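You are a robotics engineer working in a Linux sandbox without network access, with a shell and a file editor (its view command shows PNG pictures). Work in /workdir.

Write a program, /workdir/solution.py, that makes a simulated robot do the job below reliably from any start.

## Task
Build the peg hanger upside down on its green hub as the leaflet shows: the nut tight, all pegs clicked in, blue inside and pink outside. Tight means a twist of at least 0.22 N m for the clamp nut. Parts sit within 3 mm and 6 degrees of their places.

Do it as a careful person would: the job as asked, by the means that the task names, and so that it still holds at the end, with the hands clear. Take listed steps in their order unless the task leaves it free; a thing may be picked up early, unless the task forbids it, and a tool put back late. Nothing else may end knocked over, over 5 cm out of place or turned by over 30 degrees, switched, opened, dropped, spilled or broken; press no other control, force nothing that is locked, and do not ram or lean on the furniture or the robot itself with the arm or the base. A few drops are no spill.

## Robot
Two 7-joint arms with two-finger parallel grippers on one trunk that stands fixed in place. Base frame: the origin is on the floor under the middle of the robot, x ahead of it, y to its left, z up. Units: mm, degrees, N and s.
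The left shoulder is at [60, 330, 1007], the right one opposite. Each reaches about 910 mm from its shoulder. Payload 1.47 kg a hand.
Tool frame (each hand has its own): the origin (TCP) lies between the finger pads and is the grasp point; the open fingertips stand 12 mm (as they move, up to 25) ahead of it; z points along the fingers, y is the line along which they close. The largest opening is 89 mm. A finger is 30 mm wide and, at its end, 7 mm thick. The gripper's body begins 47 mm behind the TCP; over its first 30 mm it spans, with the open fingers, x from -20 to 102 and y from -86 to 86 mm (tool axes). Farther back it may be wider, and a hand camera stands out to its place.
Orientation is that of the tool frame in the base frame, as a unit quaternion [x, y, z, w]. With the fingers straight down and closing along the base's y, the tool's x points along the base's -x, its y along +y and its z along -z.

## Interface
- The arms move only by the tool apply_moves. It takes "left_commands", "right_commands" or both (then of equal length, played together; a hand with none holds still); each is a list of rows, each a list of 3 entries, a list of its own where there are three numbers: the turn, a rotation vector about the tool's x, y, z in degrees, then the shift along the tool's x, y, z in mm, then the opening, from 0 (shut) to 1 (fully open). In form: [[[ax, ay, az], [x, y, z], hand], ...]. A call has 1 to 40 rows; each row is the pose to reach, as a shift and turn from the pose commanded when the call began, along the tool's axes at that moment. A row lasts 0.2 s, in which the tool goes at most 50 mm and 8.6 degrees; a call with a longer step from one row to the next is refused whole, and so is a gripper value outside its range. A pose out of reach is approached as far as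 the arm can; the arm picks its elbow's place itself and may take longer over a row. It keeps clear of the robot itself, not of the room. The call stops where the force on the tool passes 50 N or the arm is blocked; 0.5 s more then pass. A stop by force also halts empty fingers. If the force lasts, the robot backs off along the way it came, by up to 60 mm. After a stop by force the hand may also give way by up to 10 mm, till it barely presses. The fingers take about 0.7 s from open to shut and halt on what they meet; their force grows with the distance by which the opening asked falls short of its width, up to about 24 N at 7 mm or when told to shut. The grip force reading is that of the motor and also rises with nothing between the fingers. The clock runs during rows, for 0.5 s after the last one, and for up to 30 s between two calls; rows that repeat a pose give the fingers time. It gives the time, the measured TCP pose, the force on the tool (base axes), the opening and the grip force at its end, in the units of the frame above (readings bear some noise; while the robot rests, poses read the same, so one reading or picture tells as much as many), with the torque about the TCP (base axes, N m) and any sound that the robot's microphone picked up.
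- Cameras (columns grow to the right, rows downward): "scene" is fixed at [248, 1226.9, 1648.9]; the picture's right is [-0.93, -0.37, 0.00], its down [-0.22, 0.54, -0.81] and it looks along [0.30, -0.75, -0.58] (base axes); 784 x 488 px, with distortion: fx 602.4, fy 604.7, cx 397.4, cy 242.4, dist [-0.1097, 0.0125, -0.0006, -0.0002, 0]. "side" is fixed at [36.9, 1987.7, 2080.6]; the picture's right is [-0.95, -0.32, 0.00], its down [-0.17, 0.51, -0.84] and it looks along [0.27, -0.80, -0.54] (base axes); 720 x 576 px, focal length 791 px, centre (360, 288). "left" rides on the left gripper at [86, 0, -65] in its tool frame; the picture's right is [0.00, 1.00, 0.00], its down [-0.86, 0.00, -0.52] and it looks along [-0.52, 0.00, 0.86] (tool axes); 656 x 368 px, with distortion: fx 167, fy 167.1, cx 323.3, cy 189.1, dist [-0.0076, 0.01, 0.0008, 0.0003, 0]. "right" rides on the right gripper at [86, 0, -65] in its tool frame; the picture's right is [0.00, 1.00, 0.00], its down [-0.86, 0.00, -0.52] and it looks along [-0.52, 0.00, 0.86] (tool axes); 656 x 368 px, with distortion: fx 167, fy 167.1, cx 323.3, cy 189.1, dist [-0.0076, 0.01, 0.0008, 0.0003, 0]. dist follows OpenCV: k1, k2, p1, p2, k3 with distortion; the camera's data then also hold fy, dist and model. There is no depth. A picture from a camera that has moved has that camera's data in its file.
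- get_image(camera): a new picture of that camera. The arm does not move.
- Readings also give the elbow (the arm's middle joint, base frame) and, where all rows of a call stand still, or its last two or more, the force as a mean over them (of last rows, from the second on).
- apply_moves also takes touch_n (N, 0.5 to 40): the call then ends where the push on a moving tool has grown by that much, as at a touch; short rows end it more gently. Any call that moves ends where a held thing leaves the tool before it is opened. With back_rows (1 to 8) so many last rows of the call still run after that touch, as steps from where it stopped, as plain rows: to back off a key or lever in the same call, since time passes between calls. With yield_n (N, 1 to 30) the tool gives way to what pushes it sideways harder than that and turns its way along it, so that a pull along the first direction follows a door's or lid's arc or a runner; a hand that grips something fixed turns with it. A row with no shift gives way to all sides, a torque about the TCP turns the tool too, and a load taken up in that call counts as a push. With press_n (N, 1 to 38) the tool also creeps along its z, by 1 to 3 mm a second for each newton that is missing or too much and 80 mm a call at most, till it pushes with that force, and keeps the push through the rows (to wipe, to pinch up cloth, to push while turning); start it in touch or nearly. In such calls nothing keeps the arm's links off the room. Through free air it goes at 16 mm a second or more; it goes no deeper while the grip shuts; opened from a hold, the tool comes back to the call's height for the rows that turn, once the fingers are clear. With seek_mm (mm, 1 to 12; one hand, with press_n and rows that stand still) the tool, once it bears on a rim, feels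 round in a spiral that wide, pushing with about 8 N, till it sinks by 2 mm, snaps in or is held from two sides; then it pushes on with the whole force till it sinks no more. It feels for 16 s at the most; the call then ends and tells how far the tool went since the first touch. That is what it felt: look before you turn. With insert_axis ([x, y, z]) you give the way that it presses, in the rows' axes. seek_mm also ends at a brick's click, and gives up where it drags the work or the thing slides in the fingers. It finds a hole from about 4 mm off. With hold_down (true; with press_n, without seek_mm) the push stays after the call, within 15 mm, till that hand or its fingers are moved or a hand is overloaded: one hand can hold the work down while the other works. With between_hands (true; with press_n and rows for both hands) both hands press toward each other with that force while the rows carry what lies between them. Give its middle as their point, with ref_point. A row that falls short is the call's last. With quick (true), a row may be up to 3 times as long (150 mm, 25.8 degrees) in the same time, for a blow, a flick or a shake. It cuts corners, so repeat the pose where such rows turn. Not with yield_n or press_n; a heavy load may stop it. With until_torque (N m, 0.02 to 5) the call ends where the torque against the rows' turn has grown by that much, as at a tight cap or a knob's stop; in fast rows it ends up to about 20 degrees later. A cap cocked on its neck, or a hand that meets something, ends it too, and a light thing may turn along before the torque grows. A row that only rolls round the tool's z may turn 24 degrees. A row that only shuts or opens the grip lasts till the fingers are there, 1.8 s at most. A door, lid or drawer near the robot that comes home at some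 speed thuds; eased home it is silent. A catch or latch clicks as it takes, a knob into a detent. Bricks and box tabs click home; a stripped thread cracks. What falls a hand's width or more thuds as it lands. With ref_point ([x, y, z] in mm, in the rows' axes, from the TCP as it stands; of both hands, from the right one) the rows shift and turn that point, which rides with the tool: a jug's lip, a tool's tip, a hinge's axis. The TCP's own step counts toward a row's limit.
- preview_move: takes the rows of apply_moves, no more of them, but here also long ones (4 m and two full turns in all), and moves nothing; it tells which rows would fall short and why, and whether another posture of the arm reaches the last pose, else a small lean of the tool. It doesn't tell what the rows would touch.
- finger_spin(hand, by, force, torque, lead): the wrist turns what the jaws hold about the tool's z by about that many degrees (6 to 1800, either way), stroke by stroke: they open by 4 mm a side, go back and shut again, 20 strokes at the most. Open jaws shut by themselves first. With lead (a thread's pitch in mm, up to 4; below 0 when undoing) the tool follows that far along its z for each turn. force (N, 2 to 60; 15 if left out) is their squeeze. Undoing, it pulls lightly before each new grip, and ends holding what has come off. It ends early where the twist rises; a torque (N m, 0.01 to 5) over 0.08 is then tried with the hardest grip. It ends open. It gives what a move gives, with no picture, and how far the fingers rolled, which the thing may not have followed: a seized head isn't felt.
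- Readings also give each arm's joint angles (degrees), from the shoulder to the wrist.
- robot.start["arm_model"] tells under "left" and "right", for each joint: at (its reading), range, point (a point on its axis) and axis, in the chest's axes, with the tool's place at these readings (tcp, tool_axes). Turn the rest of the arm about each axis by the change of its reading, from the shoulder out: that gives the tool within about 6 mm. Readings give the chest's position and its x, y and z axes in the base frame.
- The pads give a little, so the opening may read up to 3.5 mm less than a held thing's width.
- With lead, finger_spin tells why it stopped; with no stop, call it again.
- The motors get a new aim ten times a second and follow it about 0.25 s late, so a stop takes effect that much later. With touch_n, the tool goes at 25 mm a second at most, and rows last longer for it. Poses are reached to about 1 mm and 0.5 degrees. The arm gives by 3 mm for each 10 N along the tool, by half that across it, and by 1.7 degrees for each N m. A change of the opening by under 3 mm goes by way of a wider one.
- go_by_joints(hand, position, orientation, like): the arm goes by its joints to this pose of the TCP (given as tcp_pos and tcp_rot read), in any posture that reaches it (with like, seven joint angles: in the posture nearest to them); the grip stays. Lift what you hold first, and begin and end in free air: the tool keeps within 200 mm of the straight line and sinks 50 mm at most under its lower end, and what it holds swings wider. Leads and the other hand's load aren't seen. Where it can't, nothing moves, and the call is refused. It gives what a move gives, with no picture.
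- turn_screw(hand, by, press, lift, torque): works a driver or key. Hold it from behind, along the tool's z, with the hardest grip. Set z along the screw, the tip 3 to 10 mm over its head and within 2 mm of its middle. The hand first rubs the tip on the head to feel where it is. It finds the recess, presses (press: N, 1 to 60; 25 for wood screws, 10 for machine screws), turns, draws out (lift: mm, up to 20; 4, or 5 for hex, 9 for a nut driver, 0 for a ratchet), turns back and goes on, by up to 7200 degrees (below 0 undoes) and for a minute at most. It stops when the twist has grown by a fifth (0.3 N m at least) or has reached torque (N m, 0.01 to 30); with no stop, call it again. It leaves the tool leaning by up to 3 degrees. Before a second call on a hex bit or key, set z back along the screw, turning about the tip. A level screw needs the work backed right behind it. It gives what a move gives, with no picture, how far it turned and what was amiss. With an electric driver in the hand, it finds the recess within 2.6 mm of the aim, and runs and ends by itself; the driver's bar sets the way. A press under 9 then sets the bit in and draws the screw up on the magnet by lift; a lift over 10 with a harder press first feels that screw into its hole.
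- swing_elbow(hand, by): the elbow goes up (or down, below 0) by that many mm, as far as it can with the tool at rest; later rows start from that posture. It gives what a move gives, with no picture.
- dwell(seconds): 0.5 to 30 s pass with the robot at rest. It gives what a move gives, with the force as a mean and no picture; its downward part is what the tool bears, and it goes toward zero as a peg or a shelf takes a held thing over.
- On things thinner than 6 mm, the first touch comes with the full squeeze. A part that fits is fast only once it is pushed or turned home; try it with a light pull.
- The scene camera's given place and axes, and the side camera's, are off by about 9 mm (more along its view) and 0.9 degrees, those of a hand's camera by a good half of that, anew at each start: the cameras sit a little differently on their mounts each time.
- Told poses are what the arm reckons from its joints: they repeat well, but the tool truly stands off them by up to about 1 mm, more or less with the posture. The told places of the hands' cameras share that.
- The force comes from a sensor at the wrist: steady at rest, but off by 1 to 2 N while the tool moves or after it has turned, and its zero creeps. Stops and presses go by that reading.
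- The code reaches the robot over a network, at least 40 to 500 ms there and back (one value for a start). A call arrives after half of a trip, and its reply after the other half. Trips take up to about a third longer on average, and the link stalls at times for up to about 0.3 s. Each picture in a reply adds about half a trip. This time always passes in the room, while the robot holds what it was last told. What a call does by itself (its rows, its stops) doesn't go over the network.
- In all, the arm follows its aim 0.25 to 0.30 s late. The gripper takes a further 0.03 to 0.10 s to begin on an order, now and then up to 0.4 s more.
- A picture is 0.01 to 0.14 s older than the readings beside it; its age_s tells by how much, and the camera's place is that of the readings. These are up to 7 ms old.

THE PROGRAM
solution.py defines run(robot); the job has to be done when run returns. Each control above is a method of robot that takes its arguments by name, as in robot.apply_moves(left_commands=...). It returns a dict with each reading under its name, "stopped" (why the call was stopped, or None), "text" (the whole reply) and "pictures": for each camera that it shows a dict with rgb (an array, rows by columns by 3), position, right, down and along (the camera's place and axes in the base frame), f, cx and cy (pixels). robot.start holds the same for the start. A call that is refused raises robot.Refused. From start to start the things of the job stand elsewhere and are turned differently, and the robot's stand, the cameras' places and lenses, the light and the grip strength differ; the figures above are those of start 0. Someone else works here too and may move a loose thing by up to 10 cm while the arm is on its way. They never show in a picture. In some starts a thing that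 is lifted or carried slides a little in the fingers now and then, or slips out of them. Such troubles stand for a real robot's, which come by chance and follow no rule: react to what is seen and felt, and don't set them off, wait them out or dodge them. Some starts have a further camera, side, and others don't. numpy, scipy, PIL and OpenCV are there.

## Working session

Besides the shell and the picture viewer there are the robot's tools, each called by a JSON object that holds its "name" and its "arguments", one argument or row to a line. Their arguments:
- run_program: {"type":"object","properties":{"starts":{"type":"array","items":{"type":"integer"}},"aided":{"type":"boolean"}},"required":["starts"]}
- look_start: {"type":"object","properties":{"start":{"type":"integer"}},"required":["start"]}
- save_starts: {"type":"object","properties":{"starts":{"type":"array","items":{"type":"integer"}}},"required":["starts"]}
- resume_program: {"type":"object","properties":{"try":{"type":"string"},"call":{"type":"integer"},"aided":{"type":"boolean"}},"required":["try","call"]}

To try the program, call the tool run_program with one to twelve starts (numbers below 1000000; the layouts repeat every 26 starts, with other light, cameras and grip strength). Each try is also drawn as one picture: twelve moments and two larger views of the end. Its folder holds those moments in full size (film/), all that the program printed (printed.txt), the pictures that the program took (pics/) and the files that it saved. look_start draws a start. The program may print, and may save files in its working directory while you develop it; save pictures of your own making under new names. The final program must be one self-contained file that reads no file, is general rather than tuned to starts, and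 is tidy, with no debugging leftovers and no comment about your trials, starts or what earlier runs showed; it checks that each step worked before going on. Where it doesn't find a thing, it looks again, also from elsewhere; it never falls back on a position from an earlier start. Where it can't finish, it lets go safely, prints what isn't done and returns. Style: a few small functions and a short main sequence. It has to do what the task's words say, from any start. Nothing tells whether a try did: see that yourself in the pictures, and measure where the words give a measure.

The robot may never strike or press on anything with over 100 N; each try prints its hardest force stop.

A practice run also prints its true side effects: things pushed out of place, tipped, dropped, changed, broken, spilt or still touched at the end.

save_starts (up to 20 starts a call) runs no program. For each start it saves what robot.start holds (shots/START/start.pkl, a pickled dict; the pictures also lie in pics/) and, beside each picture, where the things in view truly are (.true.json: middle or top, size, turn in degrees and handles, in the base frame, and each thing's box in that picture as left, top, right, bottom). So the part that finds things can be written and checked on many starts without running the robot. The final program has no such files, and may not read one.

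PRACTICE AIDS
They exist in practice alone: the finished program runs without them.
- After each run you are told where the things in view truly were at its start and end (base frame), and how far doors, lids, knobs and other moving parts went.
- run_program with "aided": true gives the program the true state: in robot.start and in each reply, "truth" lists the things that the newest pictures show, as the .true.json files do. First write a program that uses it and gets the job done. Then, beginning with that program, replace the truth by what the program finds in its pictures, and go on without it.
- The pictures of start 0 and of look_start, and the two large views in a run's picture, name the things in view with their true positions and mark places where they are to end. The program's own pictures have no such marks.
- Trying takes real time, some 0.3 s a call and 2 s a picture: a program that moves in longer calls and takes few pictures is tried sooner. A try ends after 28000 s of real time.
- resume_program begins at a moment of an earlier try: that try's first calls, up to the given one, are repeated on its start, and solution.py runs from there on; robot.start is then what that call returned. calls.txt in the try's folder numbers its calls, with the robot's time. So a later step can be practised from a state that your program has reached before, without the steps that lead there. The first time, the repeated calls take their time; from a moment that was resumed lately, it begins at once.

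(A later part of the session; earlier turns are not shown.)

```bash
cd /workdir; wc -l src/*.py; cat build.sh; cat src/a_head.py src/d_parts.py
```

```text
   89 src/a_head.py
  154 src/b_picture.py
  141 src/c_hand.py
  128 src/d_parts.py
   49 src/e2_stray.py
  158 src/e_see.py
  185 src/f_bench.py
  268 src/g_plan.py
  424 src/h_steps.py
 1596 total
#!/bin/bash
# usage: build.sh parts... -> solution.py
cd /workdir; : > solution.py
for p in "$@"; do if [ -f "$p" ]; then cat "$p" >> solution.py; else cat src/${p}_*.py >> solution.py; fi; done
python -m py_compile solution.py
"""Builds the peg hanger on its hub: five arms, the clamp nut, five blue and five pink pegs.

Poses are 4 x 4 matrices in the base frame (mm, degrees). Every place is measured with the hand
cameras; only the sizes of the kit's parts and of the gripper are given.
"""
import contextlib
import copy
import functools
import itertools
import re
from collections import namedtuple

import cv2
import numpy as np
from scipy import ndimage
from scipy.optimize import least_squares, linear_sum_assignment
from scipy.spatial import ConvexHull, KDTree
from scipy.spatial.transform import Rotation

X, Y, Z = np.eye(3)


# ---------------------------------------------------------------- poses

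def shift(x=0.0, y=0.0, z=0.0):
    pose = np.eye(4)
    pose[:3, 3] = x, y, z
    return pose


def turn(axis, degrees):
    """Rotation about a unit axis; an array of angles gives a stack of poses."""
    a, (x, y, z) = np.radians(degrees)[..., None, None], axis
    cross = np.array([[0, -z, y, 0], [z, 0, -x, 0], [-y, x, 0, 0], [0, 0, 0, 0]])
    return np.eye(4) + np.sin(a) * cross + (1 - np.cos(a)) * (cross @ cross)


def screw(numbers):
    """Pose from six numbers, a shift and a rotation vector; rows of them give a stack of poses."""
    pose = np.tile(np.eye(4), numbers.shape[:-1] + (1, 1))
    pose[..., :3, 3], pose[..., :3, :3] = numbers[..., :3], Rotation.from_rotvec(numbers[..., 3:6], degrees=True).as_matrix()
    return pose


def unscrew(pose):
    return np.r_[pose[:3, 3], Rotation.from_matrix(pose[:3, :3]).as_rotvec(degrees=True)]


def flat(x, y, z, yaw=0.0):
    return shift(x, y, z) @ turn(Z, yaw)


def about(frame, motion):
    """A motion that is given in a frame's own axes, in the axes of the base."""
    return frame @ motion @ inv(frame)


def inv(pose):
    return np.linalg.inv(pose)


def apply(pose, points):
    """Points moved by a pose, or by each of a stack of poses."""
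    return np.asarray(points, float) @ pose[..., :3, :3].swapaxes(-1, -2) + (place(pose)[:, None] if pose.ndim > 2 else place(pose))


def place(pose):
    return pose[..., :3, 3]


def bearing(vector):
    return np.degrees(np.arctan2(vector[..., 1], vector[..., 0]))


def apart(a, b):
    return np.linalg.norm(place(a)[..., :2] - place(b)[..., :2], axis=-1)


def sine(degrees):
    return abs(np.sin(np.radians(degrees)))


def grid(*axes):
    return np.stack(np.meshgrid(*axes, indexing="ij"), -1).astype(float)


def ring(degrees):
    a = np.radians(degrees)
    return np.stack([np.cos(a), np.sin(a), 0 * a], -1)


# ---------------------------------------------------------------- shapes

def solid(*boxes, step=4.0):
    """Points that fill boxes, each given as x from, x to, y from, y to, z from, z to."""
    return np.concatenate([grid(*(np.linspace(low, high, 2 + int((high - low) / step))
                                  for low, high in zip(box[::2], box[1::2]))).reshape(-1, 3) for box in boxes])


def disc(radius, low, high):
    points = solid((-radius, radius, -radius, radius, low, high))
    return points[np.hypot(points[:, 0], points[:, 1]) < radius + 1]


@functools.lru_cache(None)
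def gripper(opening):
    """Points of the gripper, the camera and the wrist in the tool frame."""
    h = opening / 2
    link = solid((-8, 8, 0, 38, -8, 0), step=6)
    link[:, 2] -= link[:, 1] * (0.5 + opening / 150)
    half = np.r_[solid((-15, 15, h, h + 7, 14, 24), (-15, 15, h, h + 13, -15, 14), (-15, 15, h, h + 16, -47, -15), step=6),
                 link + [0, h + 15, -16],
                 solid((-25, 32, 0, 55, -80, -46), (-38, 38, 0, 55, -170, -80), (-58, -30, 0, 19, -125, -78),
                       (38, 110, 0, 18, -125, -88), (70, 110, 0, 18, -88, -62), (-52, 52, 0, 52, -290, -150), step=11)]
    return np.r_[half, half * [1, -1, 1]].astype(np.float32)


# An arm's origin is under its root hole, the nut's under its middle, a peg's at the tip of its stem.
SOCKETS = {"blue": 73, "pink": 131}
SHAPES = {"arm": solid((-10, 143, -9, 9, 0, 13)), "nut": np.r_[disc(36, 0, 4), disc(16, 4, 22)],
          **dict.fromkeys(SOCKETS, solid((-2, 2, -2, 2, 0, 9), (-8, 8, -6, 6, 9, 45), (-6, 6, -6, 6, 45, 81)))}
COUNTS = {"arm": 5, "nut": 1, "blue": 5, "pink": 5}
NAMES = {"hub": "hub", "arm": "hanger arm", "nut": "clamp nut", "blue": "blue peg", "pink": "pink peg"}
ARM_TOP, BOSS_TOP, STEM, RACK_HEIGHT = 12, 14, 9, 16

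# The hub's origin is the middle of its upper face, with x along a spoke of the jig.
PIN_RADIUS, JIG_HEIGHT = 27.5, 73.5
SPOKES = turn(Z, np.arange(5) * 72.0)
JIG = np.concatenate([disc(46, -6, 10), disc(5, 0, 24), solid((-60, 60, -60, 60, -17, -6), (-4, 4, -18, 18, -70, -17))] + [
    apply(spoke, solid((0, 175, -14, 14, -17, -6), (75, 175, -6, 6, -6, 0), (143, 157, -7, 7, -JIG_HEIGHT, -17)))
    for spoke in SPOKES])
SHAPES["hub"] = disc(46, 0, 0)


def block(*box):
    return grid(box[:2], box[2:4], box[4:]).reshape(-1, 3)


def circles(radius, *heights, x=0.0):
    return np.concatenate([radius * ring(np.arange(0, 360, 6)) + [x, 0, z] for z in heights])


# Convex pieces, whose outlines show on an upright part (PIECES) or on one that lies in any way; flat ones have a normal.
Piece = namedtuple("Piece", "corners colour normal is_hole", defaults=(None, False))
PIECES = {"hub": [Piece(circles(46, -4.3, 0), "green")] + [Piece(apply(spoke, block(80, 175, -14, 14, -17, -6.3)), "wood") for spoke in SPOKES],
          "arm": [Piece(block(-10, 143, -9, 9, ARM_TOP, ARM_TOP), "white", Z), Piece(circles(4.35, ARM_TOP), "white", Z, True)] +
                 [Piece(circles(3.2, BOSS_TOP, x=x), "white", Z, True) for x in SOCKETS.values()],
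          "nut": [Piece(circles(36, 0, 4), "green"), Piece(circles(3.5, 22), "green", Z, True)],
          "socket": [Piece(circles(3.2, STEM), "white", Z, True)],
          **{colour: [Piece(np.r_[circles(6.7, STEM, 12), block(-8.5, 8.5, -6, 6, 23, 23), block(-3.5, 3.5, -6, 6, 80.3, 80.3)], colour)]
             for colour in SOCKETS}}
SOLIDS = {"arm": [Piece(block(-10, 143, -9, 9, 0, ARM_TOP), "white")] + [Piece(circles(8, ARM_TOP, BOSS_TOP, x=x), "white") for x in SOCKETS.values()],
          "nut": [Piece(circles(36, 0, 4), "green"), Piece(circles(16.7, 4, 22), "green")],
          **{colour: PIECES[colour] + [Piece(circles(2.8, 0, STEM), colour)] for colour in SOCKETS}}
ALL_PIECES = {kind: solids + PIECES[kind][1:] for kind, solids in SOLIDS.items()}
ALL_PIECES["arm"] += [Piece(circles(radius, 0, x=x), "white", -Z, True) for x, radius in ((0, 4.35), (73, 3.2), (131, 3.2))]
ALL_PIECES["nut"] += [Piece(circles(3.5, 0), "green", -Z, True)]
COLOURS = {kind: pieces[0].colour for kind, pieces in PIECES.items()}

# The frame in a part's middle, with x along its length or its axis.
MIDDLES = {"arm": shift(66.5, 0, 6), "nut": shift(z=6) @ turn(Y, -90), **dict.fromkeys(SOCKETS, shift(z=41) @ turn(Y, -90))}


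def rests(kind, *ways):
    """A part's poses at rest over the origin, from the height, pitch and roll of its middle."""
    return np.array([shift(z=height) @ turn(Y, pitch) @ turn(X, roll) @ inv(MIDDLES[kind]) for height, pitch, roll in ways])


# Upright comes first: for a peg, as it stands in the rack.
RESTS = {"arm": rests("arm", (6, 0, 0), (9, 0, 90), (9, 0, -90), (8, 0, 180)), "nut": rests("nut", (6, -90, 0), (16, 90, 0)),
         **{colour: rests(colour, (48, -90, 0), (7, 4, 0), (7, 4, 180), (7, 1, 90), (7, 1, -90)) for colour in SOCKETS}}


class Part:
    def __init__(self, kind, pose):
        self.kind, self.name, self.pose = kind, NAMES[kind], pose
        self.mounted = self.seen_close = False

    def points(self):
        return apply(self.pose, SHAPES[self.kind])

    def middle(self):
        return place(self.pose @ MIDDLES[self.kind])

    def rest(self):
        """Which way of resting is nearest to the part's pose."""
        return np.argmax(RESTS[self.kind][:, 2, :3] @ self.pose[2, :3])

    def off(self, pose):
        """How far the part's axis is from where it would be at a pose."""
        ends = apply(MIDDLES[self.kind], [60 * X, -60 * X])
        return np.linalg.norm(apply(pose, ends) - apply(self.pose, ends), axis=1).max()


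class Heights:
    """A map of how high things stand over the table and how far down they reach, with a margin round them."""

    def __init__(self, points, table):
        self.table, self.tops, self.bottoms = table, np.full((700, 900), table, np.float32), np.full((700, 900), 1e4, np.float32)
        np.maximum.at(self.tops, self.cells(points), points[:, 2])
        np.minimum.at(self.bottoms, self.cells(points), points[:, 2])
        self.tops, self.bottoms = cv2.dilate(self.tops, round_kernel(2)), cv2.erode(self.bottoms, round_kernel(2))

    def cells(self, points):
        return (np.clip(points[..., 0] / 2 + 0.5, 0, 699).astype(int),
                np.clip(points[..., 1] / 2 + 450.5, 0, 899).astype(int))

    def over(self, points):
        return points[..., 2] - self.tops[self.cells(points)]

    def room(self, poses, points):
        """The least height of the points over the map, at any of the poses."""
        return self.over(apply(np.reshape(poses, (-1, 4, 4)), points)).min()

    def hits(self, points):
        """Which points are neither over nor under the things."""
        return (self.over(points) < 1.5) & (np.maximum(points[..., 2] + 4 - self.bottoms[self.cells(points)], self.table + 1 - points[..., 2]) > 0)
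```

```bash
cd /workdir; cat src/g_plan.py
```

```text
# ---------------------------------------------------------------- planning

class Hold:
    """How a part is held that rests in a certain way.

    A grip is a cost and a frame on the part that lies back mm ahead of the TCP. A slant is a cost, a swivel,
    a roll and an opening: the hand comes down turned by so much, and the closing fingers turn the part into
    the grip. The hand takes a last look from hover mm over a pick, and goes straight for clear mm over a goal.
    """

    def __init__(self, rest, grips, slants, width, spread, back=FINGERTIP, hover=28, clear=25):
        self.costs, self.frames = (np.array(column) for column in zip(*sorted(grips, key=lambda grip: grip[0])))
        self.grips, self.slants, self.back, self.rest = self.frames @ shift(z=-back), sorted(slants), back, rest
        self.width, self.opening, self.hover, self.clear, self.spread = width, self.slants[0][3], hover, clear, spread

    def up(self, pose):
        return pose[:3, :3] @ self.rest[2, :3]

    def picks(self, pose, swivel, roll, opening):
        frames = pose @ self.frames
        frames[:, :3, :3] = turn(self.up(pose), swivel)[:3, :3] @ frames[:, :3, :3]
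        return shift(*self.up(pose) * (opening / 2 + 4) * sine(roll)) @ frames @ turn(X, roll) @ shift(z=-self.back)


def both_ways(*angles):
    return sorted({sign * angle for angle in angles for sign in (1, -1)})


def lengthwise(rest, stations, width, swivels=(0, 15, 30)):
    """The hold of a long part that lies on the table; stations are costs and places along it, from its middle."""
    leans = [(tilt, 0) for tilt in both_ways(0, 12, 24, 36) + [48, 58]] + [(0, 4.5)]
    grips = [(cost + abs(tilt) / 8 + higher + 2 * (side == 0),
              inv(rest) @ flat(x, 0, 2.5 + 15 * sine(tilt) + higher, side) @ shift(13 * np.sign(tilt) * sine(tilt)) @ pointing(0, tilt))
             for cost, x in stations for side in (0, 180) for tilt, higher in leans]
    slants = [(abs(swivel) / 4 + abs(roll) / 2, swivel, roll, {0: 28, 15: 36, 30: 48, 45: 64}[abs(swivel)])
              for swivel in both_ways(*swivels) for roll in both_ways(0, 5, 10)]
    return Hold(rest, grips, slants, width, (4 * (rest[2, 2] > 0.9), 3, 0, 0, 0, 2))


def nut_hold(rest, height, width):
    grips = [(tilt / 4, inv(rest) @ shift(z=height + 15 * sine(tilt)) @ pointing(0, tilt)) for tilt in range(0, 51, 10)]
    slants = [(abs(swivel) / 90, swivel, 0, width + 13) for swivel in range(-180, 180, 15)]
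    return Hold(rest, grips, slants, width, (4, 4, 0, 0, 0, 0), hover=32, clear=17)


def peg_holds(upright, *others):
    grips = [(abs(z - 54) / 5 + abs(tilt) / 8, shift(z=z) @ pointing(side, tilt))
             for z in (47, 54, 62, 72) for side in (0, 180) for tilt in both_ways(0, 8, 16, 24, 32) + [40, 48]]
    slants = [(abs(swivel) / 4, swivel, 0, 26 + abs(swivel) // 5) for swivel in both_ways(0, 15, 30)]
    stations = [(1, -22), (0, -14), (30, -2), (30, 12), (30, 26)]
    return [Hold(upright, grips, slants, 12, (0.25, 1, 0, 0, 0, 0), back=0, hover=60, clear=55)] + [
        lengthwise(rest, stations, width) for rest, width in zip(others, (13, 13, 17, 17))]


# One hold for each way of resting. Only an upright one sets a part in its place; from the others it changes hands.
HOLDS = {"arm": [lengthwise(RESTS["arm"][0], [(abs(x - 52) / 20 + max(x - 102, 0) / 4, x - 66.5) for x in [*range(2, 133, 10), 137, 142]], 18, (0, 15, 30, 45))] +
                [lengthwise(rest, [(abs(abs(x) - 45) / 10, x) for x in range(-65, 66, 10)], width)
                 for rest, width in zip(RESTS["arm"][1:], (13, 13, 18))],
         "nut": [nut_hold(RESTS["nut"][0], 6.5, 33), nut_hold(RESTS["nut"][1], 12, 72)],
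         **{colour: peg_holds(*RESTS[colour]) for colour in SOCKETS}}
RISE, HAND_OVER, SET_ASIDE = 80, 20, 40
EXITS = [(np.zeros(2), 0)] + [(way * ring(heading)[:2], yaw) for yaw in (0, 25, -25, 50, -50)
                              for way in range(20, 121, 20) for heading in range(0, 360, 30)]

# A goal is a place on a host part: its pose in the host's frame, and the (cost, yaw) turns that it allows.
Goal = namedtuple("Goal", "host offset turns")
Pick = namedtuple("Pick", "cost hand part hold grip opening route")


def way_out(hand, part, lifted, grip, body, tops, floor):
    """The hand's route from just over a pick to free air; a part under the jig is drawn out, if need be first along its length."""
    def is_free(start, end):
        if np.allclose(start, end):
            return True
        line = start @ screw(np.linspace(0, unscrew(inv(start) @ end), 14))
        rubs = (floor.over(apply(line @ inv(grip), shape)) < 0).sum(1)
        return ((rubs - np.minimum.accumulate(rubs)).max() < 5 and all(tops.room(pose, body) > 1.5 for pose in line[::-1])
                and hand.reaches(line, RISE - 15).all())

    shape, outward = SHAPES[part.kind][::3], ring(bearing(apply(lifted, FINGERTIP * Z) - part.middle()))
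    for drawn in (shift(*way * outward) @ lifted for way in (0, 20, 40, 60)):
        if not is_free(lifted, drawn):
            return None
        for way, yaw in EXITS:
            out = shift(*way) @ about(shift(*apply(drawn, FINGERTIP * Z)), turn(Z, yaw)) @ drawn
            if tops.room(out @ inv(grip), shape) > 0 and is_free(drawn, out):
                return [lifted, drawn, out, shift(z=RISE - 15) @ out]


def pick_options(bench, part, skipped=None):
    """The cheapest way to take a part up, for each hand and grip that has one."""
    hold, tops, floor, found = HOLDS[part.kind][part.rest()], bench.heights(part, skipped), bench.heights(part, skipped, under=45), {}
    up = hold.up(part.pose)
    descent = np.array([shift(*up * way) for way in np.linspace(0, hold.hover, 1 if up[2] > 0.999 else 4)])
    for hand, (cost, swivel, roll, opening) in itertools.product(bench.hands, hold.slants):
        todo = np.array([i for i in range(len(hold.grips)) if (hand, i) not in found], int)
        if len(hold.grips) - len(todo) > 40:
            continue
        picks = hold.picks(part.pose, swivel, roll, opening)
        for i in todo[hand.reaches(picks[todo], RISE)]:
            if tops.room(descent @ picks[i], gripper(opening)) < 1:
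                continue
            if swivel and part.kind == "arm":
                swept = about(shift(*place(part.pose @ hold.frames[i])), turn(up, np.linspace(0, 0.9 * swivel, 7))) @ part.pose
                if floor.room(swept, SHAPES["arm"]) < -1:
                    continue
            route = way_out(hand, part, shift(*15 * up) @ picks[i], hold.grips[i], gripper(opening), tops, floor)
            if route:
                found[hand, i] = Pick(cost + hold.costs[i], hand, part, hold, hold.grips[i], opening, np.array([picks[i], *route]))
    return found


def place_options(bench, name, goal, skipped=None):
    """The cheapest turn of a goal, as (cost, offset), for each hand and grip that can put a part there."""
    hold, tops, found = HOLDS[name][0], bench.heights(skipped), {}
    usable = np.arange(1 if name == "nut" else len(hold.grips))
    for hand, (cost, yaw) in itertools.product(bench.hands, sorted(goal.turns)):
        todo = np.array([i for i in usable if (hand, i) not in found], int)
        tools = goal.host.pose @ goal.offset @ turn(Z, yaw) @ hold.grips
        for i in todo[hand.reaches(tools[todo], hold.clear)]:
            if tops.room(tools[i], gripper(hold.opening)) > -2:
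                found[hand, i] = cost, goal.offset @ turn(Z, yaw)
    return found


def cheapest(picks, places, stalls=0):
    """The cheapest (cost, pick, offset) that takes a part to a goal.

    offset is None if the part is to be set aside first, which gets dearer with each move that filled no goal.
    """
    ways, takers = [(pick.cost + SET_ASIDE * (1 + stalls), pick, None) for pick in picks.values()], {hand: way for (hand, _), way in places.items()}
    for key, pick in picks.items():
        if pick.part.rest():
            ways += [(pick.cost + HAND_OVER, pick, way[1]) for hand, way in takers.items() if hand is not pick.hand and pick.cost < 30]
        elif key in places:
            ways.append((pick.cost + places[key][0], pick, places[key][1]))
    return min(ways, key=lambda way: way[0], default=(1000, None, None))


def next_move(bench, name, picks, goals, stalls=0):
    """Shares the goals out among the loose parts, and gives the pick, the goal and the offset to begin with."""
    parts, places = list(picks), [place_options(bench, name, goal) for goal in goals]
    ways = [[cheapest(picks[part], options, stalls) for options in places] for part in parts]
    costs = np.reshape([[way[0] for way in row] for row in ways], (len(parts), len(goals)))
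    pairs = [(i, j) for i, j in zip(*linear_sum_assignment(costs ** 1.5)) if ways[i][j][1]]
    if not pairs:
        raise Trouble(f"no {NAMES[name]} is found within reach")
    i, j = min(pairs, key=lambda pair: apart(parts[pair[0]].pose @ MIDDLES[name], bench.hub.pose) if name == "arm" else -costs[pair])
    return ways[i][j][1], goals[j], ways[i][j][2]


def pushes(part):
    """Pushes on a lying part, each as a point on it, a way, and the pose in which that should leave the part."""
    middle, half = part.pose @ MIDDLES[part.kind], {"arm": 76, "nut": 0}.get(part.kind, 40)
    for station, heading, length in itertools.product(both_ways(0, 0.6 * half, 0.95 * half), range(0, 360, 90 if half else 30), (20, 40, 70)):
        point, way = apply(middle, station * X) + (1 if part.kind == "arm" else -4) * Z, length * ring(bearing(middle[:3, 0]) + heading)
        swing = np.degrees(np.arctan(length * ring(heading)[1] * station / (station ** 2 + half ** 2 / 3 + 1)))
        if heading % 180 or not station:
            yield point, way, shift(*point + way) @ turn(Z, swing) @ shift(*-point) @ part.pose


def push_route(bench, tops, own, point, way):
    """A hand and its route for a push with shut fingers: in along their length, and then the way itself."""
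    def is_free(start, end):
        return not any(tops.hits(apply(pose, body)).any() for pose in np.linspace(end, start, 9))

    body, ahead, backs = gripper(0), ring(bearing(way)), np.arange(0, 120, 2)
    for tilt, yaw in itertools.product((0, 15, 30, -30, 45, 55, 63), sorted(range(0, 360, 15), key=lambda yaw: -sine(yaw))):
        tool = flat(*point, bearing(way) + yaw) @ pointing(0, tilt) @ shift(15 * np.sign(tilt), 0, -FINGERTIP)
        touching = (own.over(apply(tool, body[body[:, 2] > -16]) - backs[:, None, None] * ahead) < 1.5).any(1)
        start = shift(*-ahead * backs[touching].max(initial=0)) @ tool
        for back, hand in itertools.product((30, 60, 100, 150) if is_free(start, shift(*way + 6 * ahead) @ start) else (), bench.hands):
            route = np.array([start @ shift(z=-back), start, shift(*way + 6 * ahead) @ start])
            if min(tops.room(route[0], body), own.room(route[0], body)) > 3 and is_free(*route[:2]) and hand.reaches(route, 40).all():
                return hand, route


def best_push(bench, part):
    """A push into the open, as a hand, its route and the part's pose after it; if possible one that frees the part at once."""
    def helps(pose):
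        return (crowding(pose) < 0.96 * crowding(part.pose) and max(rubs(pose), rubs((pose + part.pose) / 2)) <= rubs(part.pose) + 0.05
                and bench.from_edge(apply(pose, shape)).min() > 15 and bench.is_open(apply(pose, shape)).all())

    tops, own, shape = bench.heights(part), Heights(part.points(), bench.table - 9), SHAPES[part.kind][::3]
    tall = ndimage.gaussian_filter(np.float32(tops.tops > bench.table + 45), 25)
    crowding = lambda pose: np.quantile(tall[tops.cells(apply(pose, shape))], 0.2)
    rubs = lambda pose: tops.hits(apply(shift(z=2) @ pose, shape)).mean()
    routes = ((push_route(bench, tops, own, point, way), pose)
              for point, way, pose in sorted(pushes(part), key=lambda push: crowding(push[2])) if helps(pose))
    found = itertools.islice(((*route, pose) for route, pose in routes if route), 8)
    return max(found, key=lambda push: min(len(pick_options(bench, Part(part.kind, push[2]), part)), 20), default=None)


def resting_places(bench, hand):
    """Stacks of poses at which the held part could rest: empty holes of the rack for an upright peg, else the table."""
    if hand.hold is HOLDS[hand.held.kind][0] and hand.held.kind in SOCKETS:
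        return [hole @ turn(Z, both_ways(0, 30, 150) + [180]) for hole in bench.holes
                if all(apart(hole, part.pose) > 10 for part in bench.parts if part is not hand.held)]
    spots = plane(place(bench.hub.pose)[:2], (200, 500), bench.table, 40).reshape(-1, 3)
    spots = spots[bench.from_edge(spots) > np.ptp(SHAPES[hand.held.kind], axis=0).max() / 2 + 30]
    return [shift(*spot) @ turn(Z, np.arange(0, 360, 20)) @ hand.hold.rest
            for spot in sorted(spots, key=lambda spot: spot[0] + 0.5 * abs(spot[1] - hand.pose[1, 3] / 2))]


def free_spot(bench, hand, goal):
    """A pose at which the held part can be put down, and best be taken on to the goal if there is one."""
    part, tops = hand.held, bench.heights(hand.held)
    margin, lift = (20, 2) if hand.hold.back else (0, STEM + 1)
    around = np.array([shift(*margin * ring(heading)[:2], lift) for heading in range(0, 360, 60)])
    places, found = goal and place_options(bench, part.kind, goal, part), []
    for poses in resting_places(bench, hand):
        for pose in poses[hand.reaches(poses @ hand.grip, RISE)]:
            if (tops.room(around @ pose, SHAPES[part.kind]) > 0
                    and tops.room(shift(z=1 - lift) @ around @ pose @ hand.grip, gripper(hand.hold.opening)) > 0):
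                found.append((cheapest(pick_options(bench, Part(part.kind, pose), part), places)[0] if goal else 0, pose))
                break
        if found and (found[-1][0] % HAND_OVER < 5 and found[-1][0] < SET_ASIDE or len(found) > 20):
            break
    return min(found, key=lambda way: way[0])[1] if found else bare_spot(bench, hand)


def clearings(bench):
    """Places on the table between the arms, first the open ones, where a part that falls is easy to take up."""
    spots = plane((530, 30), (150, 450), bench.table, 60).reshape(-1, 3)
    room = np.minimum(KDTree(bench.fixed[:, :2]).query(spots[:, :2])[0], bench.from_edge(spots) - 40)
    return spots[np.argsort(abs(spots[:, 1]) / 20 - np.minimum(room, 110))]


def bare_spot(bench, hand):
    """A pose of the held part on a clear piece of the table, just as it hangs in a hand that points down."""
    tops, body = bench.heights(hand.held), np.r_[hand.body(), gripper(hand.hold.opening)]
    for spot, yaw in itertools.product(clearings(bench), (0, 90)):
        tool = shift(*spot + (body[:, 2].max() + 1) * Z) @ pointing(yaw)
        if bench.from_edge(spot) > 100 and tops.room(tool, body) > 0 and hand.reaches(tool, RISE)[0]:
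            return tool @ inv(hand.grip)
    raise Trouble(f"there is no room to put the {hand.held.name} down")


def meeting_place(bench, giver, taker, grip):
    """A pose of the held part in free air at which the hands come to it from either side, as much from above as can be."""
    tops, across = bench.heights(giver.held), np.eye(4)
    across[:3, :3] = Rotation.align_vectors([giver.side * Y], [grip[:3, 2] - giver.grip[:3, 2]])[0].as_matrix()
    turns = turn(Z, [0, 25, -25])[:, None] @ turn(Y, np.arange(0, 360, 20)) @ across @ shift(*-place(grip + giver.grip) / 2)
    turns = sorted(turns.reshape(-1, 4, 4), key=lambda pose: (pose @ (grip + giver.grip))[2, 2].round(1))[:30]
    for spot, z in itertools.product(clearings(bench), (120, 190, 260)):
        poses = shift(*spot + z * Z) @ turns
        for hand, tool in ((giver, giver.grip), (taker, grip)):
            poses = poses[hand.reaches(poses @ tool) & hand.reaches(poses @ tool @ shift(z=-120))]
        for pose in poses:
            if tops.room(pose @ giver.grip, giver.body()) > 30 and tops.room(pose @ grip, gripper(50)) > 30:
                return pose


def taking_over(bench, giver, goal):
    """The cheapest pick by which the other hand can take the held part on to a goal, and the goal's offset for it."""
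    part, hold = giver.held, HOLDS[giver.held.kind][0]
    others, body = KDTree(apply(giver.grip, gripper(round(giver.width) + 12))), gripper(hold.opening)
    places = place_options(bench, part.kind, goal, part)
    for (taker, i), (_, offset) in sorted(places.items(), key=lambda way: way[1][0] + hold.costs[way[0][1]]):
        descent = np.array([shift(z=way) for way in (0, hold.hover / 2, hold.hover)]) @ hold.grips[i]
        if taker is not giver and all((others.query(apply(tool, body), distance_upper_bound=30)[0] > 4.5 - 0.08 * np.minimum(body[:, 2], 0)).all()
                                      for tool in descent):
            pose = meeting_place(bench, giver, taker, hold.grips[i])
            if pose is not None:
                return Pick(0, taker, part, hold, hold.grips[i], hold.opening, pose @ descent), offset
    return None, None
```

```bash
cd /workdir; cat src/h_steps.py
```

```text
# ---------------------------------------------------------------- steps

TIGHT, PITCH, THREAD, HUB_PLAY = 0.3, 1.25, 8.3, 1.0


def close_on(pick, seen):
    """Comes down on a part that was just seen and shuts the fingers on it; gives the pick's route, moved with the part."""
    hand, part, hold = pick.hand, pick.part, pick.hold
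    route, part.pose = seen @ inv(part.pose) @ pick.route, seen
    hand.move(shift(*hold.up(seen) * (hold.hover - 8)) @ route[0], route[0], step=4, touch_n=5)
    if np.linalg.norm(place(hand.pose) - place(route[0])) > 4:
        raise Trouble("the fingers met something on their way down")
    hand.move(opening=0)
    if abs(hand.width - hold.width) > (6 if part.kind in SOCKETS and part.rest() else 3.5):
        hand.move(opening=max(pick.opening, hand.width + 10))
        raise Trouble(f"the fingers didn't get hold of the {part.name}")
    hand.held, hand.hold, hand.grip = part, hold, pick.grip @ screw(unscrew(inv(route[0]) @ hand.pose) * [1, 0, 1, 0, 1, 0])
    return route


def last_look(bench, pick):
    """Brings the hand over a part and measures its pose; gives None if it doesn't seem to lie there as was thought."""
    hand, part, hold = pick.hand, pick.part, pick.hold
    hover = shift(*hold.up(part.pose) * hold.hover) @ pick.route[0]
    bench.travel(hand, shift(z=RISE - hold.hover) @ hover, hover, opening=pick.opening)
    pictures = [bench.hide(hand.picture(), part)]
    guesses = part.pose @ SLIDES[:None if hold is HOLDS["arm"][0] else 1]
    seen, met = best_fit(pictures, guesses, (SOLIDS if part.rest() else PIECES)[part.kind], hold.spread, part.pose @ inv(hold.rest))
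    note("last look", part.kind, unscrew(inv(part.pose) @ seen), met, part.kind == "arm" and round(bosses(pictures, seen), 1), part=seen, kind=part.kind)
    if is_there(part, met) and (part.kind != "arm" or part.seen_close or bosses(pictures, seen) >= 0):
        return seen


def take(pick, seen):
    """Grasps a part and lifts it into free air."""
    hand, part, hold = pick.hand, pick.part, pick.hold
    route = close_on(pick, seen)
    if part.kind in SOCKETS and part.rest():
        # The width tells better than a picture whether a peg lies flat or on its edge.
        hand.hold = min(HOLDS[part.kind][1:], key=lambda other: (abs(other.width - hand.width), other is not hold))
        hand.grip = inv(hand.hold.rest) @ hold.rest @ hand.grip
    if hand.move(*route[1:], step=10):
        raise Trouble(f"the {part.name} caught on something")


def let_go(hand):
    hand.held = None
    hand.move(opening=hand.hold.opening)
    hand.move(shift(z=hand.hold.clear) @ hand.pose, step=15)


def meet(bench, holder, other, pose, tool, opening):
    """Takes the held part to a pose, and the other hand from behind to a pose of its tool near by."""
    bench.travel(holder, pose @ holder.grip)
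    bench.swing(other, tool @ shift(z=-90))
    other.move(tool @ shift(z=-90), tool, opening=opening, step=15)


def look_in_hand(bench, hand):
    """Shows the held part to the other hand's camera, and measures how it has slid or swung between the pads."""
    part, other = hand.held, bench.other(hand)
    watching = hand.grip @ shift(z=25) @ turn(X, 90 * hand.side) @ shift(z=-125)
    pose = meeting_place(bench, hand, other, watching)
    if pose is None:
        return
    meet(bench, hand, other, pose, pose @ watching, 89)
    picture, pads = other.picture().without(apply(hand.pose, gripper(round(hand.width)))), hand.pose @ shift(z=15)
    slides = grid(range(-21, 22, 3), [0], range(-21, 22, 3), [0], range(-70, 71, 4), [0]).reshape(-1, 6)
    poses = about(pads, screw(slides)) @ part.pose
    rgb = picture.sample(apply(poses, SHAPES[part.kind][::5]))
    cover = ((2 * share(COLOURS[part.kind], rgb) - 1) * (rgb.max(-1) > 1)).mean(1) - abs(slides).sum(1) / 1000
    seen, met = best_fit([picture], [poses[cover.argmax()], part.pose], ALL_PIECES[part.kind], (3, 0, 3, 0, 3, 0), pads)
    note("shown", slides[cover.argmax()], round(cover.max(), 2), unscrew(inv(pads) @ seen @ inv(part.pose) @ pads), met, place(hand.pose), part=seen, kind=part.kind)
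    if met.max() > 0.2:
        hand.grip, part.pose = inv(seen) @ hand.pose, seen


def hand_over(bench, giver, goal):
    """Passes the held part to the other hand, if that can take it upright; gives the hand that has it and the goal's offset."""
    look_in_hand(bench, giver)
    pick, offset = taking_over(bench, giver, goal)
    if not pick:
        return giver, None
    taker, part, meeting = pick.hand, pick.part, pick.route[0] @ inv(pick.grip)
    meet(bench, giver, taker, meeting, pick.route[-1], pick.opening)
    note("taking over", "taker", place(pick.grip), pick.grip[:3, 2], "giver", place(giver.grip), giver.grip[:3, 2])
    seen, part.pose = part.pose, meeting
    try:
        close_on(pick, seen)
        giver.held = None
        giver.move(opening=giver.width + 12)
    finally:
        free = taker if giver.held else giver
        free.move(free.pose @ shift(z=-120), step=15)
    return taker, offset


def check_grip(hand, picture):
    """Measures anew how an arm that is held upright sits between the pads."""
    part, pads = hand.held, hand.pose @ shift(z=15)
    if hand.hold is HOLDS["arm"][0]:
        guesses = [skew @ part.pose @ slide for skew in about(pads, turn(Z, both_ways(0, 6, 12))) for slide in SLIDES]
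        guesses += [sag @ part.pose for sag in about(pads, turn(Y, both_ways(5, 10, 15)))]
        seen, met = best_fit([picture], guesses, PIECES["arm"], (3, 1, 1, 0, 1, 1), pads)
        note("in hand", unscrew(inv(pads) @ seen @ inv(part.pose) @ pads), met, part=seen, kind="arm")
        if np.sort(met[1:])[-2] > 0.6:
            hand.grip, part.pose = inv(seen) @ hand.pose, seen


def sight(bench, hand, tool, target):
    """The nearest pose over the tool's goal from which the camera sees past the fingers to a target."""
    def lean(points):
        return bearing((points - place(CAMERA))[..., [2, 0]] * [1, -1])

    tops, body = bench.heights(hand.held), hand.body()
    for up, back in sorted(itertools.product((25, 40, 55, 90), range(0, 61, 10)), key=sum):
        poses = np.array([shift(*-way * ring(bearing(tool[:3, 0]))[:2], up) @ tool for way in (back, 0)])
        if (lean(apply(inv(poses[0]), target)) < lean(body[body[:, 2] > -46]).min() - 5
                and hand.reaches(poses).all() and tops.room(poses, body) > 3):
            return poses
    return [shift(z=hand.hold.clear) @ tool] * 2


def aim_at_hub(bench, hand, goal, offset):
    """Brings the held part just over its goal and measures both; gives the tool's pose that would seat it."""
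    tool = goal.host.pose @ offset @ hand.grip
    bench.travel(hand, shift(z=hand.hold.clear) @ tool, shift(z=min(hand.hold.clear, 20)) @ tool)
    picture = hand.picture()
    check_grip(hand, picture)
    hub, met = measure([bench.hide(picture, goal.host)], goal.host.pose, PIECES["hub"], (0.7, 0.7, 0, 0, 0, 0))
    note("host", unscrew(inv(goal.host.pose) @ hub), met)
    return hub @ offset @ hand.grip


def aim_at_socket(bench, hand, goal, offset):
    """Measures a socket from close by and brings the held peg over it; gives the tool's pose that would seat it."""
    socket = goal.host.pose @ goal.offset
    look, above = sight(bench, hand, goal.host.pose @ offset @ hand.grip, apply(socket, STEM * Z))
    bench.travel(hand, look)
    guesses = [socket @ shift(y=way) for way in (0, 3, -3, 6, -6)]
    seen, met = best_fit([bench.hide(hand.picture(), goal.host)], guesses, PIECES["socket"], (2, 2, 0, 0, 0, 0))
    note("socket", unscrew(inv(socket) @ seen), met, place(look) - place(goal.host.pose @ offset @ hand.grip))
    if met[0] > 0.5:
        goal.host.pose = seen @ inv(goal.offset)
    tool = goal.host.pose @ offset @ hand.grip
    hand.move(above, shift(z=15) @ tool, step=10)
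    return tool


def over(hand, tool):
    return hand.pose[2, 3] - tool[2, 3]


def seat_arm(bench, hand, goal, offset):
    """Lowers the arm's root hole onto its pin."""
    tool = aim_at_hub(bench, hand, goal, offset)
    hand.move(shift(z=14) @ tool, shift(z=-1) @ tool, step=2, touch_n=3)
    if over(hand, tool) > 2.5:
        hand.press(3, seek_mm=3)
    if over(hand, tool) > 5.5:
        return False
    hand.move(tool, step=1, touch_n=8)
    return True


def screw_down(hand, tool, way):
    """Screws the nut, which has so many mm to go, down till it is tight; tool is the hand's pose by then."""
    stopped = None
    while way > -8 and not stopped:
        if hand.width > hand.hold.width + 8:
            hand.move(shift(*place(tool) + max(way, 1) * Z - place(hand.pose)) @ hand.pose, opening=hand.width, step=2, touch_n=3)
        if over(hand, tool) > THREAD + 2.5:
            raise Trouble("the nut isn't on its thread")
        reply = hand.robot.finger_spin(hand=hand.name, by=720, force=20, torque=TIGHT, lead=PITCH)
        stopped, way = hand.read(reply), way - PITCH * reply["fingers rolled"] / 360
    if way > 3 or "rose to the torque" not in hand.text:
        raise Trouble("the nut doesn't come down tight")


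def seat_nut(bench, hand, goal, offset):
    """Sets the nut on the stud and screws it down; it isn't lifted off again, as the hub would come with it."""
    tool = aim_at_hub(bench, hand, goal, offset)
    hand.move(shift(z=14) @ tool, tool, step=2, touch_n=3)
    if over(hand, tool) > THREAD + 2:
        hand.press(3, seek_mm=3)
    hand.held = None
    if over(hand, tool) > THREAD + 2:
        hand.move(opening=hand.hold.opening)
    screw_down(hand, tool, min(over(hand, tool), THREAD))
    return True


def seat_peg(bench, hand, goal, offset):
    """Pushes the peg into its socket till it clicks."""
    tool, hand.sound = aim_at_socket(bench, hand, goal, offset), None
    hand.move(shift(z=11) @ tool, shift(z=-5) @ tool, step=1, touch_n=5)
    if hand.sound != "snap" and over(hand, tool) > 4:
        hand.press(4, seek_mm=4)
    for force in (7, 12):
        if hand.sound != "snap" and over(hand, tool) < 4:
            hand.press(force, rest=5)
    return hand.sound == "snap"


SEAT = {"arm": seat_arm, "nut": seat_nut, "blue": seat_peg, "pink": seat_peg}


def set_aside(bench, hand, goal=None):
    """Puts the held part down, an upright peg into the rack, where it can be taken with a better grip."""
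    part, spot = hand.held, free_spot(bench, hand, goal)
    bench.travel(hand, shift(z=RISE) @ spot @ hand.grip)
    hand.move(shift(z=20) @ spot @ hand.grip, step=5, touch_n=8)
    check_grip(hand, hand.picture())
    tool = spot @ hand.grip
    hand.move(shift(z=13) @ tool, shift(z=-6) @ tool, step=2, touch_n=3)
    if not hand.hold.back and over(hand, tool) > 4:
        hand.press(3, seek_mm=5)
    part.pose = spot
    let_go(hand)


def sits(bench, part, pictures):
    """Measures a mounted part, which may have turned a little with the hub; tells whether it is in its place."""
    if part.kind == "nut":
        return from_above(pictures, apply(part.pose, place(SPOKES @ shift(28, 0, 4))), "green").mean() > 0.4
    guesses = about(bench.hub.pose, turn(Z, [0, 2.5, -2.5])) @ part.pose
    spread = (1, 1, 1, 0, 0, 1) if part.kind == "arm" else (1, 1, 0, 0, 0, 0)
    pictures = [bench.hide(picture, part) for picture in pictures]
    seen, met = best_fit(pictures, guesses, PIECES[part.kind], spread)
    note("sits", part.kind, len(pictures), unscrew(inv(part.pose) @ seen), met, part.kind == "arm" and round(bosses(pictures, seen), 1), part=seen, kind=part.kind)
    if not is_there(part, met) or seen[2, 3] > part.pose[2, 3] + 3.5 or apart(seen, part.pose) > (4 if part.kind == "arm" else 9):
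        return False
    if part.kind == "arm":
        part.pose = shift(z=part.pose[2, 3] - seen[2, 3]) @ seen
    return part.kind != "arm" or bosses(pictures, seen) >= 0


def inspect(bench, parts):
    """Looks at mounted parts from several sides; those that aren't in their places count as loose again."""
    for views in CHECK_VIEWS:
        pictures = [bench.view(bench.nearest(bench.hub), place(bench.hub.pose), *view) for view in views]
        parts = [part for part in parts if not sits(bench, part, pictures)]
        if not parts:
            return
    for part in parts:
        part.mounted = False
    raise Trouble(f"a {parts[0].name} isn't in its place")


def deliver(bench, hand, goal, offset):
    """Seats the held part at its goal, lets go and looks whether it sits there; a peg that pops out counts as loose."""
    part, hand.sound = hand.held, None
    for attempt in range(3):
        if attempt:
            look_in_hand(bench, hand)
        if SEAT[part.kind](bench, hand, goal, offset):
            part.pose = goal.host.pose @ offset
            let_go(hand)
            part.mounted = hand.sound != "pop"
            return sits(bench, part, [hand.picture()]) or inspect(bench, [part])
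        hand.move(shift(z=20) @ hand.pose, step=10)
    raise Trouble(f"the {part.name} doesn't go into its place")


def empty_hands(bench):
    """Puts down what the hands hold, and tells whether they are empty then."""
    for hand, step in itertools.product(bench.hands, (look_in_hand, set_aside, set_aside)):
        try:
            if hand.held:
                step(bench, hand)
        except Trouble as trouble:
            print(f"While putting a part down: {trouble}.")
    return not any(hand.held for hand in bench.hands)


def tighten(bench, nut, goal):
    """Screws down a nut that was left loose on the stud."""
    options = place_options(bench, "nut", goal, nut)
    if not options:
        raise Trouble("the nut can't be reached on the stud")
    (hand, i), (_, offset) = min(options.items(), key=lambda way: way[1][0])
    hand.hold, seat = HOLDS["nut"][0], goal.host.pose @ offset
    bench.travel(hand, shift(z=35) @ seat @ hand.hold.grips[i], opening=hand.hold.opening)
    screw_down(hand, seat @ hand.hold.grips[i], min(nut.pose[2, 3] - seat[2, 3], THREAD))
    nut.pose, nut.mounted = seat, True
    let_go(hand)


def press_home(bench, peg):
    """Presses with shut fingertips on a peg that stands in its socket unclicked."""
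    top, tops = apply(peg.pose, 80 * Z), bench.heights(peg)
    for yaw, tilt, hand in itertools.product((0, 90, 180, 270), (0, 20, 40), bench.hands):
        tool = flat(*top, bearing(top - hand.shoulder) + yaw) @ pointing(0, tilt) @ shift(15 * (tilt > 0), 0, -FINGERTIP)
        if hand.reaches(tool, 25)[0] and tops.room(tool, gripper(0)) > 2:
            bench.travel(hand, shift(z=25) @ tool, opening=0)
            hand.move(shift(z=8) @ tool, shift(z=-3) @ tool, step=1, touch_n=5)
            hand.press(10, rest=5)
            note("pressed home", over(hand, tool), hand.sound)
            hand.move(shift(z=25) @ tool, step=15)
            peg.mounted = True
            return inspect(bench, [peg])
    raise Trouble(f"the {peg.name} can't be pressed home")


def nudge(bench, part, hand, route, pose):
    """Pushes a part that the fingers can't get round into the open, and finds it again."""
    note("NUDGE", part.kind, part.middle(), place(pose @ MIDDLES[part.kind]), hand.name, route[1][:3, 2], place(route[0]), place(route[1]), place(route[2]))
    hand.move(opening=0)
    bench.travel(hand, shift(z=40) @ route[0], route[0])
    if not hand.move(route[1], step=5, touch_n=4):
        hand.move(route[2], step=5, touch_n=10)
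        hand.move(route[1], step=10)
    hand.move(route[0], step=10)
    part.pose = pose
    bench.find_again(part)


def move_on(bench, name, goals, stalls):
    """Takes one part to one of the goals, or at least to where it is easier to take."""
    for part, goal in itertools.product(bench.loose(name), goals):
        if name in SOCKETS and part.off(goal.host.pose @ goal.offset) < 6:
            return press_home(bench, part)
        if name == "nut" and part.off(goal.host.pose @ goal.offset) < THREAD + 4:
            return tighten(bench, part, goal)
    picks = {part: pick_options(bench, part) for part in bench.loose(name)}
    for part in picks:
        push = not picks[part] and (part.rest() or name not in SOCKETS) and best_push(bench, part)
        if push:
            return nudge(bench, part, *push)
    pick, goal, offset = next_move(bench, name, picks, goals, stalls)
    note("PLAN", name, pick=pick, goal=None if offset is None else goal.host.pose @ offset)
    hand, seen = pick.hand, last_look(bench, pick)
    if seen is None:
        return bench.find_again(pick.part)
    if pick.part.off(seen) > 6:
        pick.part.pose = seen
        return
    take(pick, seen)
    if offset is not None and hand.hold is not HOLDS[name][0]:
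        hand, offset = hand_over(bench, hand, goal)
    if offset is None:
        return set_aside(bench, hand, goal)
    deliver(bench, hand, goal, offset)


def mount(bench, name, goals):
    """Fills all the goals with loose parts of one kind; gives up after some tries in a row that fill none."""
    history = []
    while len(history) < 30:
        mounted = [part for part in bench.parts if part.mounted and part.kind == name]
        vacant = [goal for goal in goals if all(apart(part.pose, goal.host.pose @ goal.offset) > 20 for part in mounted)]
        history.append(len(vacant))
        if history[-9:] == [len(vacant)] * 9:
            break
        try:
            if not vacant:
                return inspect(bench, mounted)
            move_on(bench, name, vacant, history.count(len(vacant)) - 1)
        except Trouble as trouble:
            print(f"Looking again: {trouble}.")
            note("TROUBLE", trouble)
            if not empty_hands(bench):
                break
            bench.survey()
            note("survey", parts=bench.parts)
    raise Trouble(f"a {NAMES[name]} couldn't be fitted")


def straighten(bench, arm, pin):
    """Takes an arm to either end of the hub's play in the jig and back to the middle, which leaves it straight."""
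    hold, options = HOLDS["arm"][0], place_options(bench, "arm", pin, arm)
    if not options:
        raise Trouble("an arm can't be reached to set it straight")
    hand, i = min(options, key=lambda key: hold.costs[key[1]] + abs(hold.frames[key[1], 0, 3] - 102) / 2)
    hand.hold, tool = hold, bench.hub.pose @ pin.offset @ hold.grips[i]
    note("straighten", hand.name, place(hold.frames[i]), tool[:3, 2])
    bench.travel(hand, shift(z=hold.clear) @ tool, opening=44)
    if not hand.move(tool, step=4, touch_n=5):
        hand.move(opening=0)
        hand.move(*about(bench.hub.pose, turn(Z, [HUB_PLAY, -HUB_PLAY, 0])) @ tool, step=1, rest=2)
        arm.pose = bench.hub.pose @ pin.offset
    let_go(hand)


def align(bench, arms, pins):
    """Sets straight the arms that the nut has dragged askew."""
    pairs = [(arm, min(pins, key=lambda pin: arm.off(bench.hub.pose @ pin.offset))) for arm in arms]
    for _ in range(3):
        pictures = [bench.view(bench.nearest(bench.hub), place(bench.hub.pose), *view) for view in CHECK_VIEWS[0]]
        skewed = [(arm, pin) for arm, pin in pairs if sits(bench, arm, pictures) and arm.off(bench.hub.pose @ pin.offset) > 2.5]
        note("skew", np.array([arm.off(bench.hub.pose @ pin.offset) for arm, pin in pairs]))
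        if not skewed:
            return
        for arm, pin in skewed:
            straighten(bench, arm, pin)


def build(bench):
    bench.survey(bench.find_hub())
    note("survey", unscrew(bench.hub.pose), [hand.mount for hand in bench.hands], parts=bench.parts)
    pins = [Goal(bench.hub, spoke @ shift(PIN_RADIUS), [(0, 0)]) for spoke in SPOKES]
    mount(bench, "arm", pins)
    arms = [part for part in bench.parts if part.mounted]
    mount(bench, "nut", [Goal(bench.hub, shift(z=ARM_TOP), [(abs(yaw) / 90, yaw) for yaw in range(-180, 180, 15)])])
    turns = [(3 * abs(yaw), yaw + side) for yaw in both_ways(0, 20, 45, 70) for side in (0, 180)]
    for colour, along in SOCKETS.items():
        align(bench, arms, pins)
        mount(bench, colour, [Goal(arm, shift(along, 0, BOSS_TOP - STEM), turns) for arm in arms])


def run(robot):
    bench = Bench(robot)
    try:
        build(bench)
        print("The peg hanger is built.")
    except Trouble as trouble:
        missing = {name: count - sum(part.mounted and part.kind == name for part in bench.parts) for name, count in COUNTS.items()}
        print(f"Stopped: {trouble}. Not fitted:", ", ".join(f"{count} x {NAMES[name]}" for name, count in missing.items() if count))
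        empty_hands(bench)
    for hand in bench.hands:
        with contextlib.suppress(Trouble):
            bench.park(hand)
```

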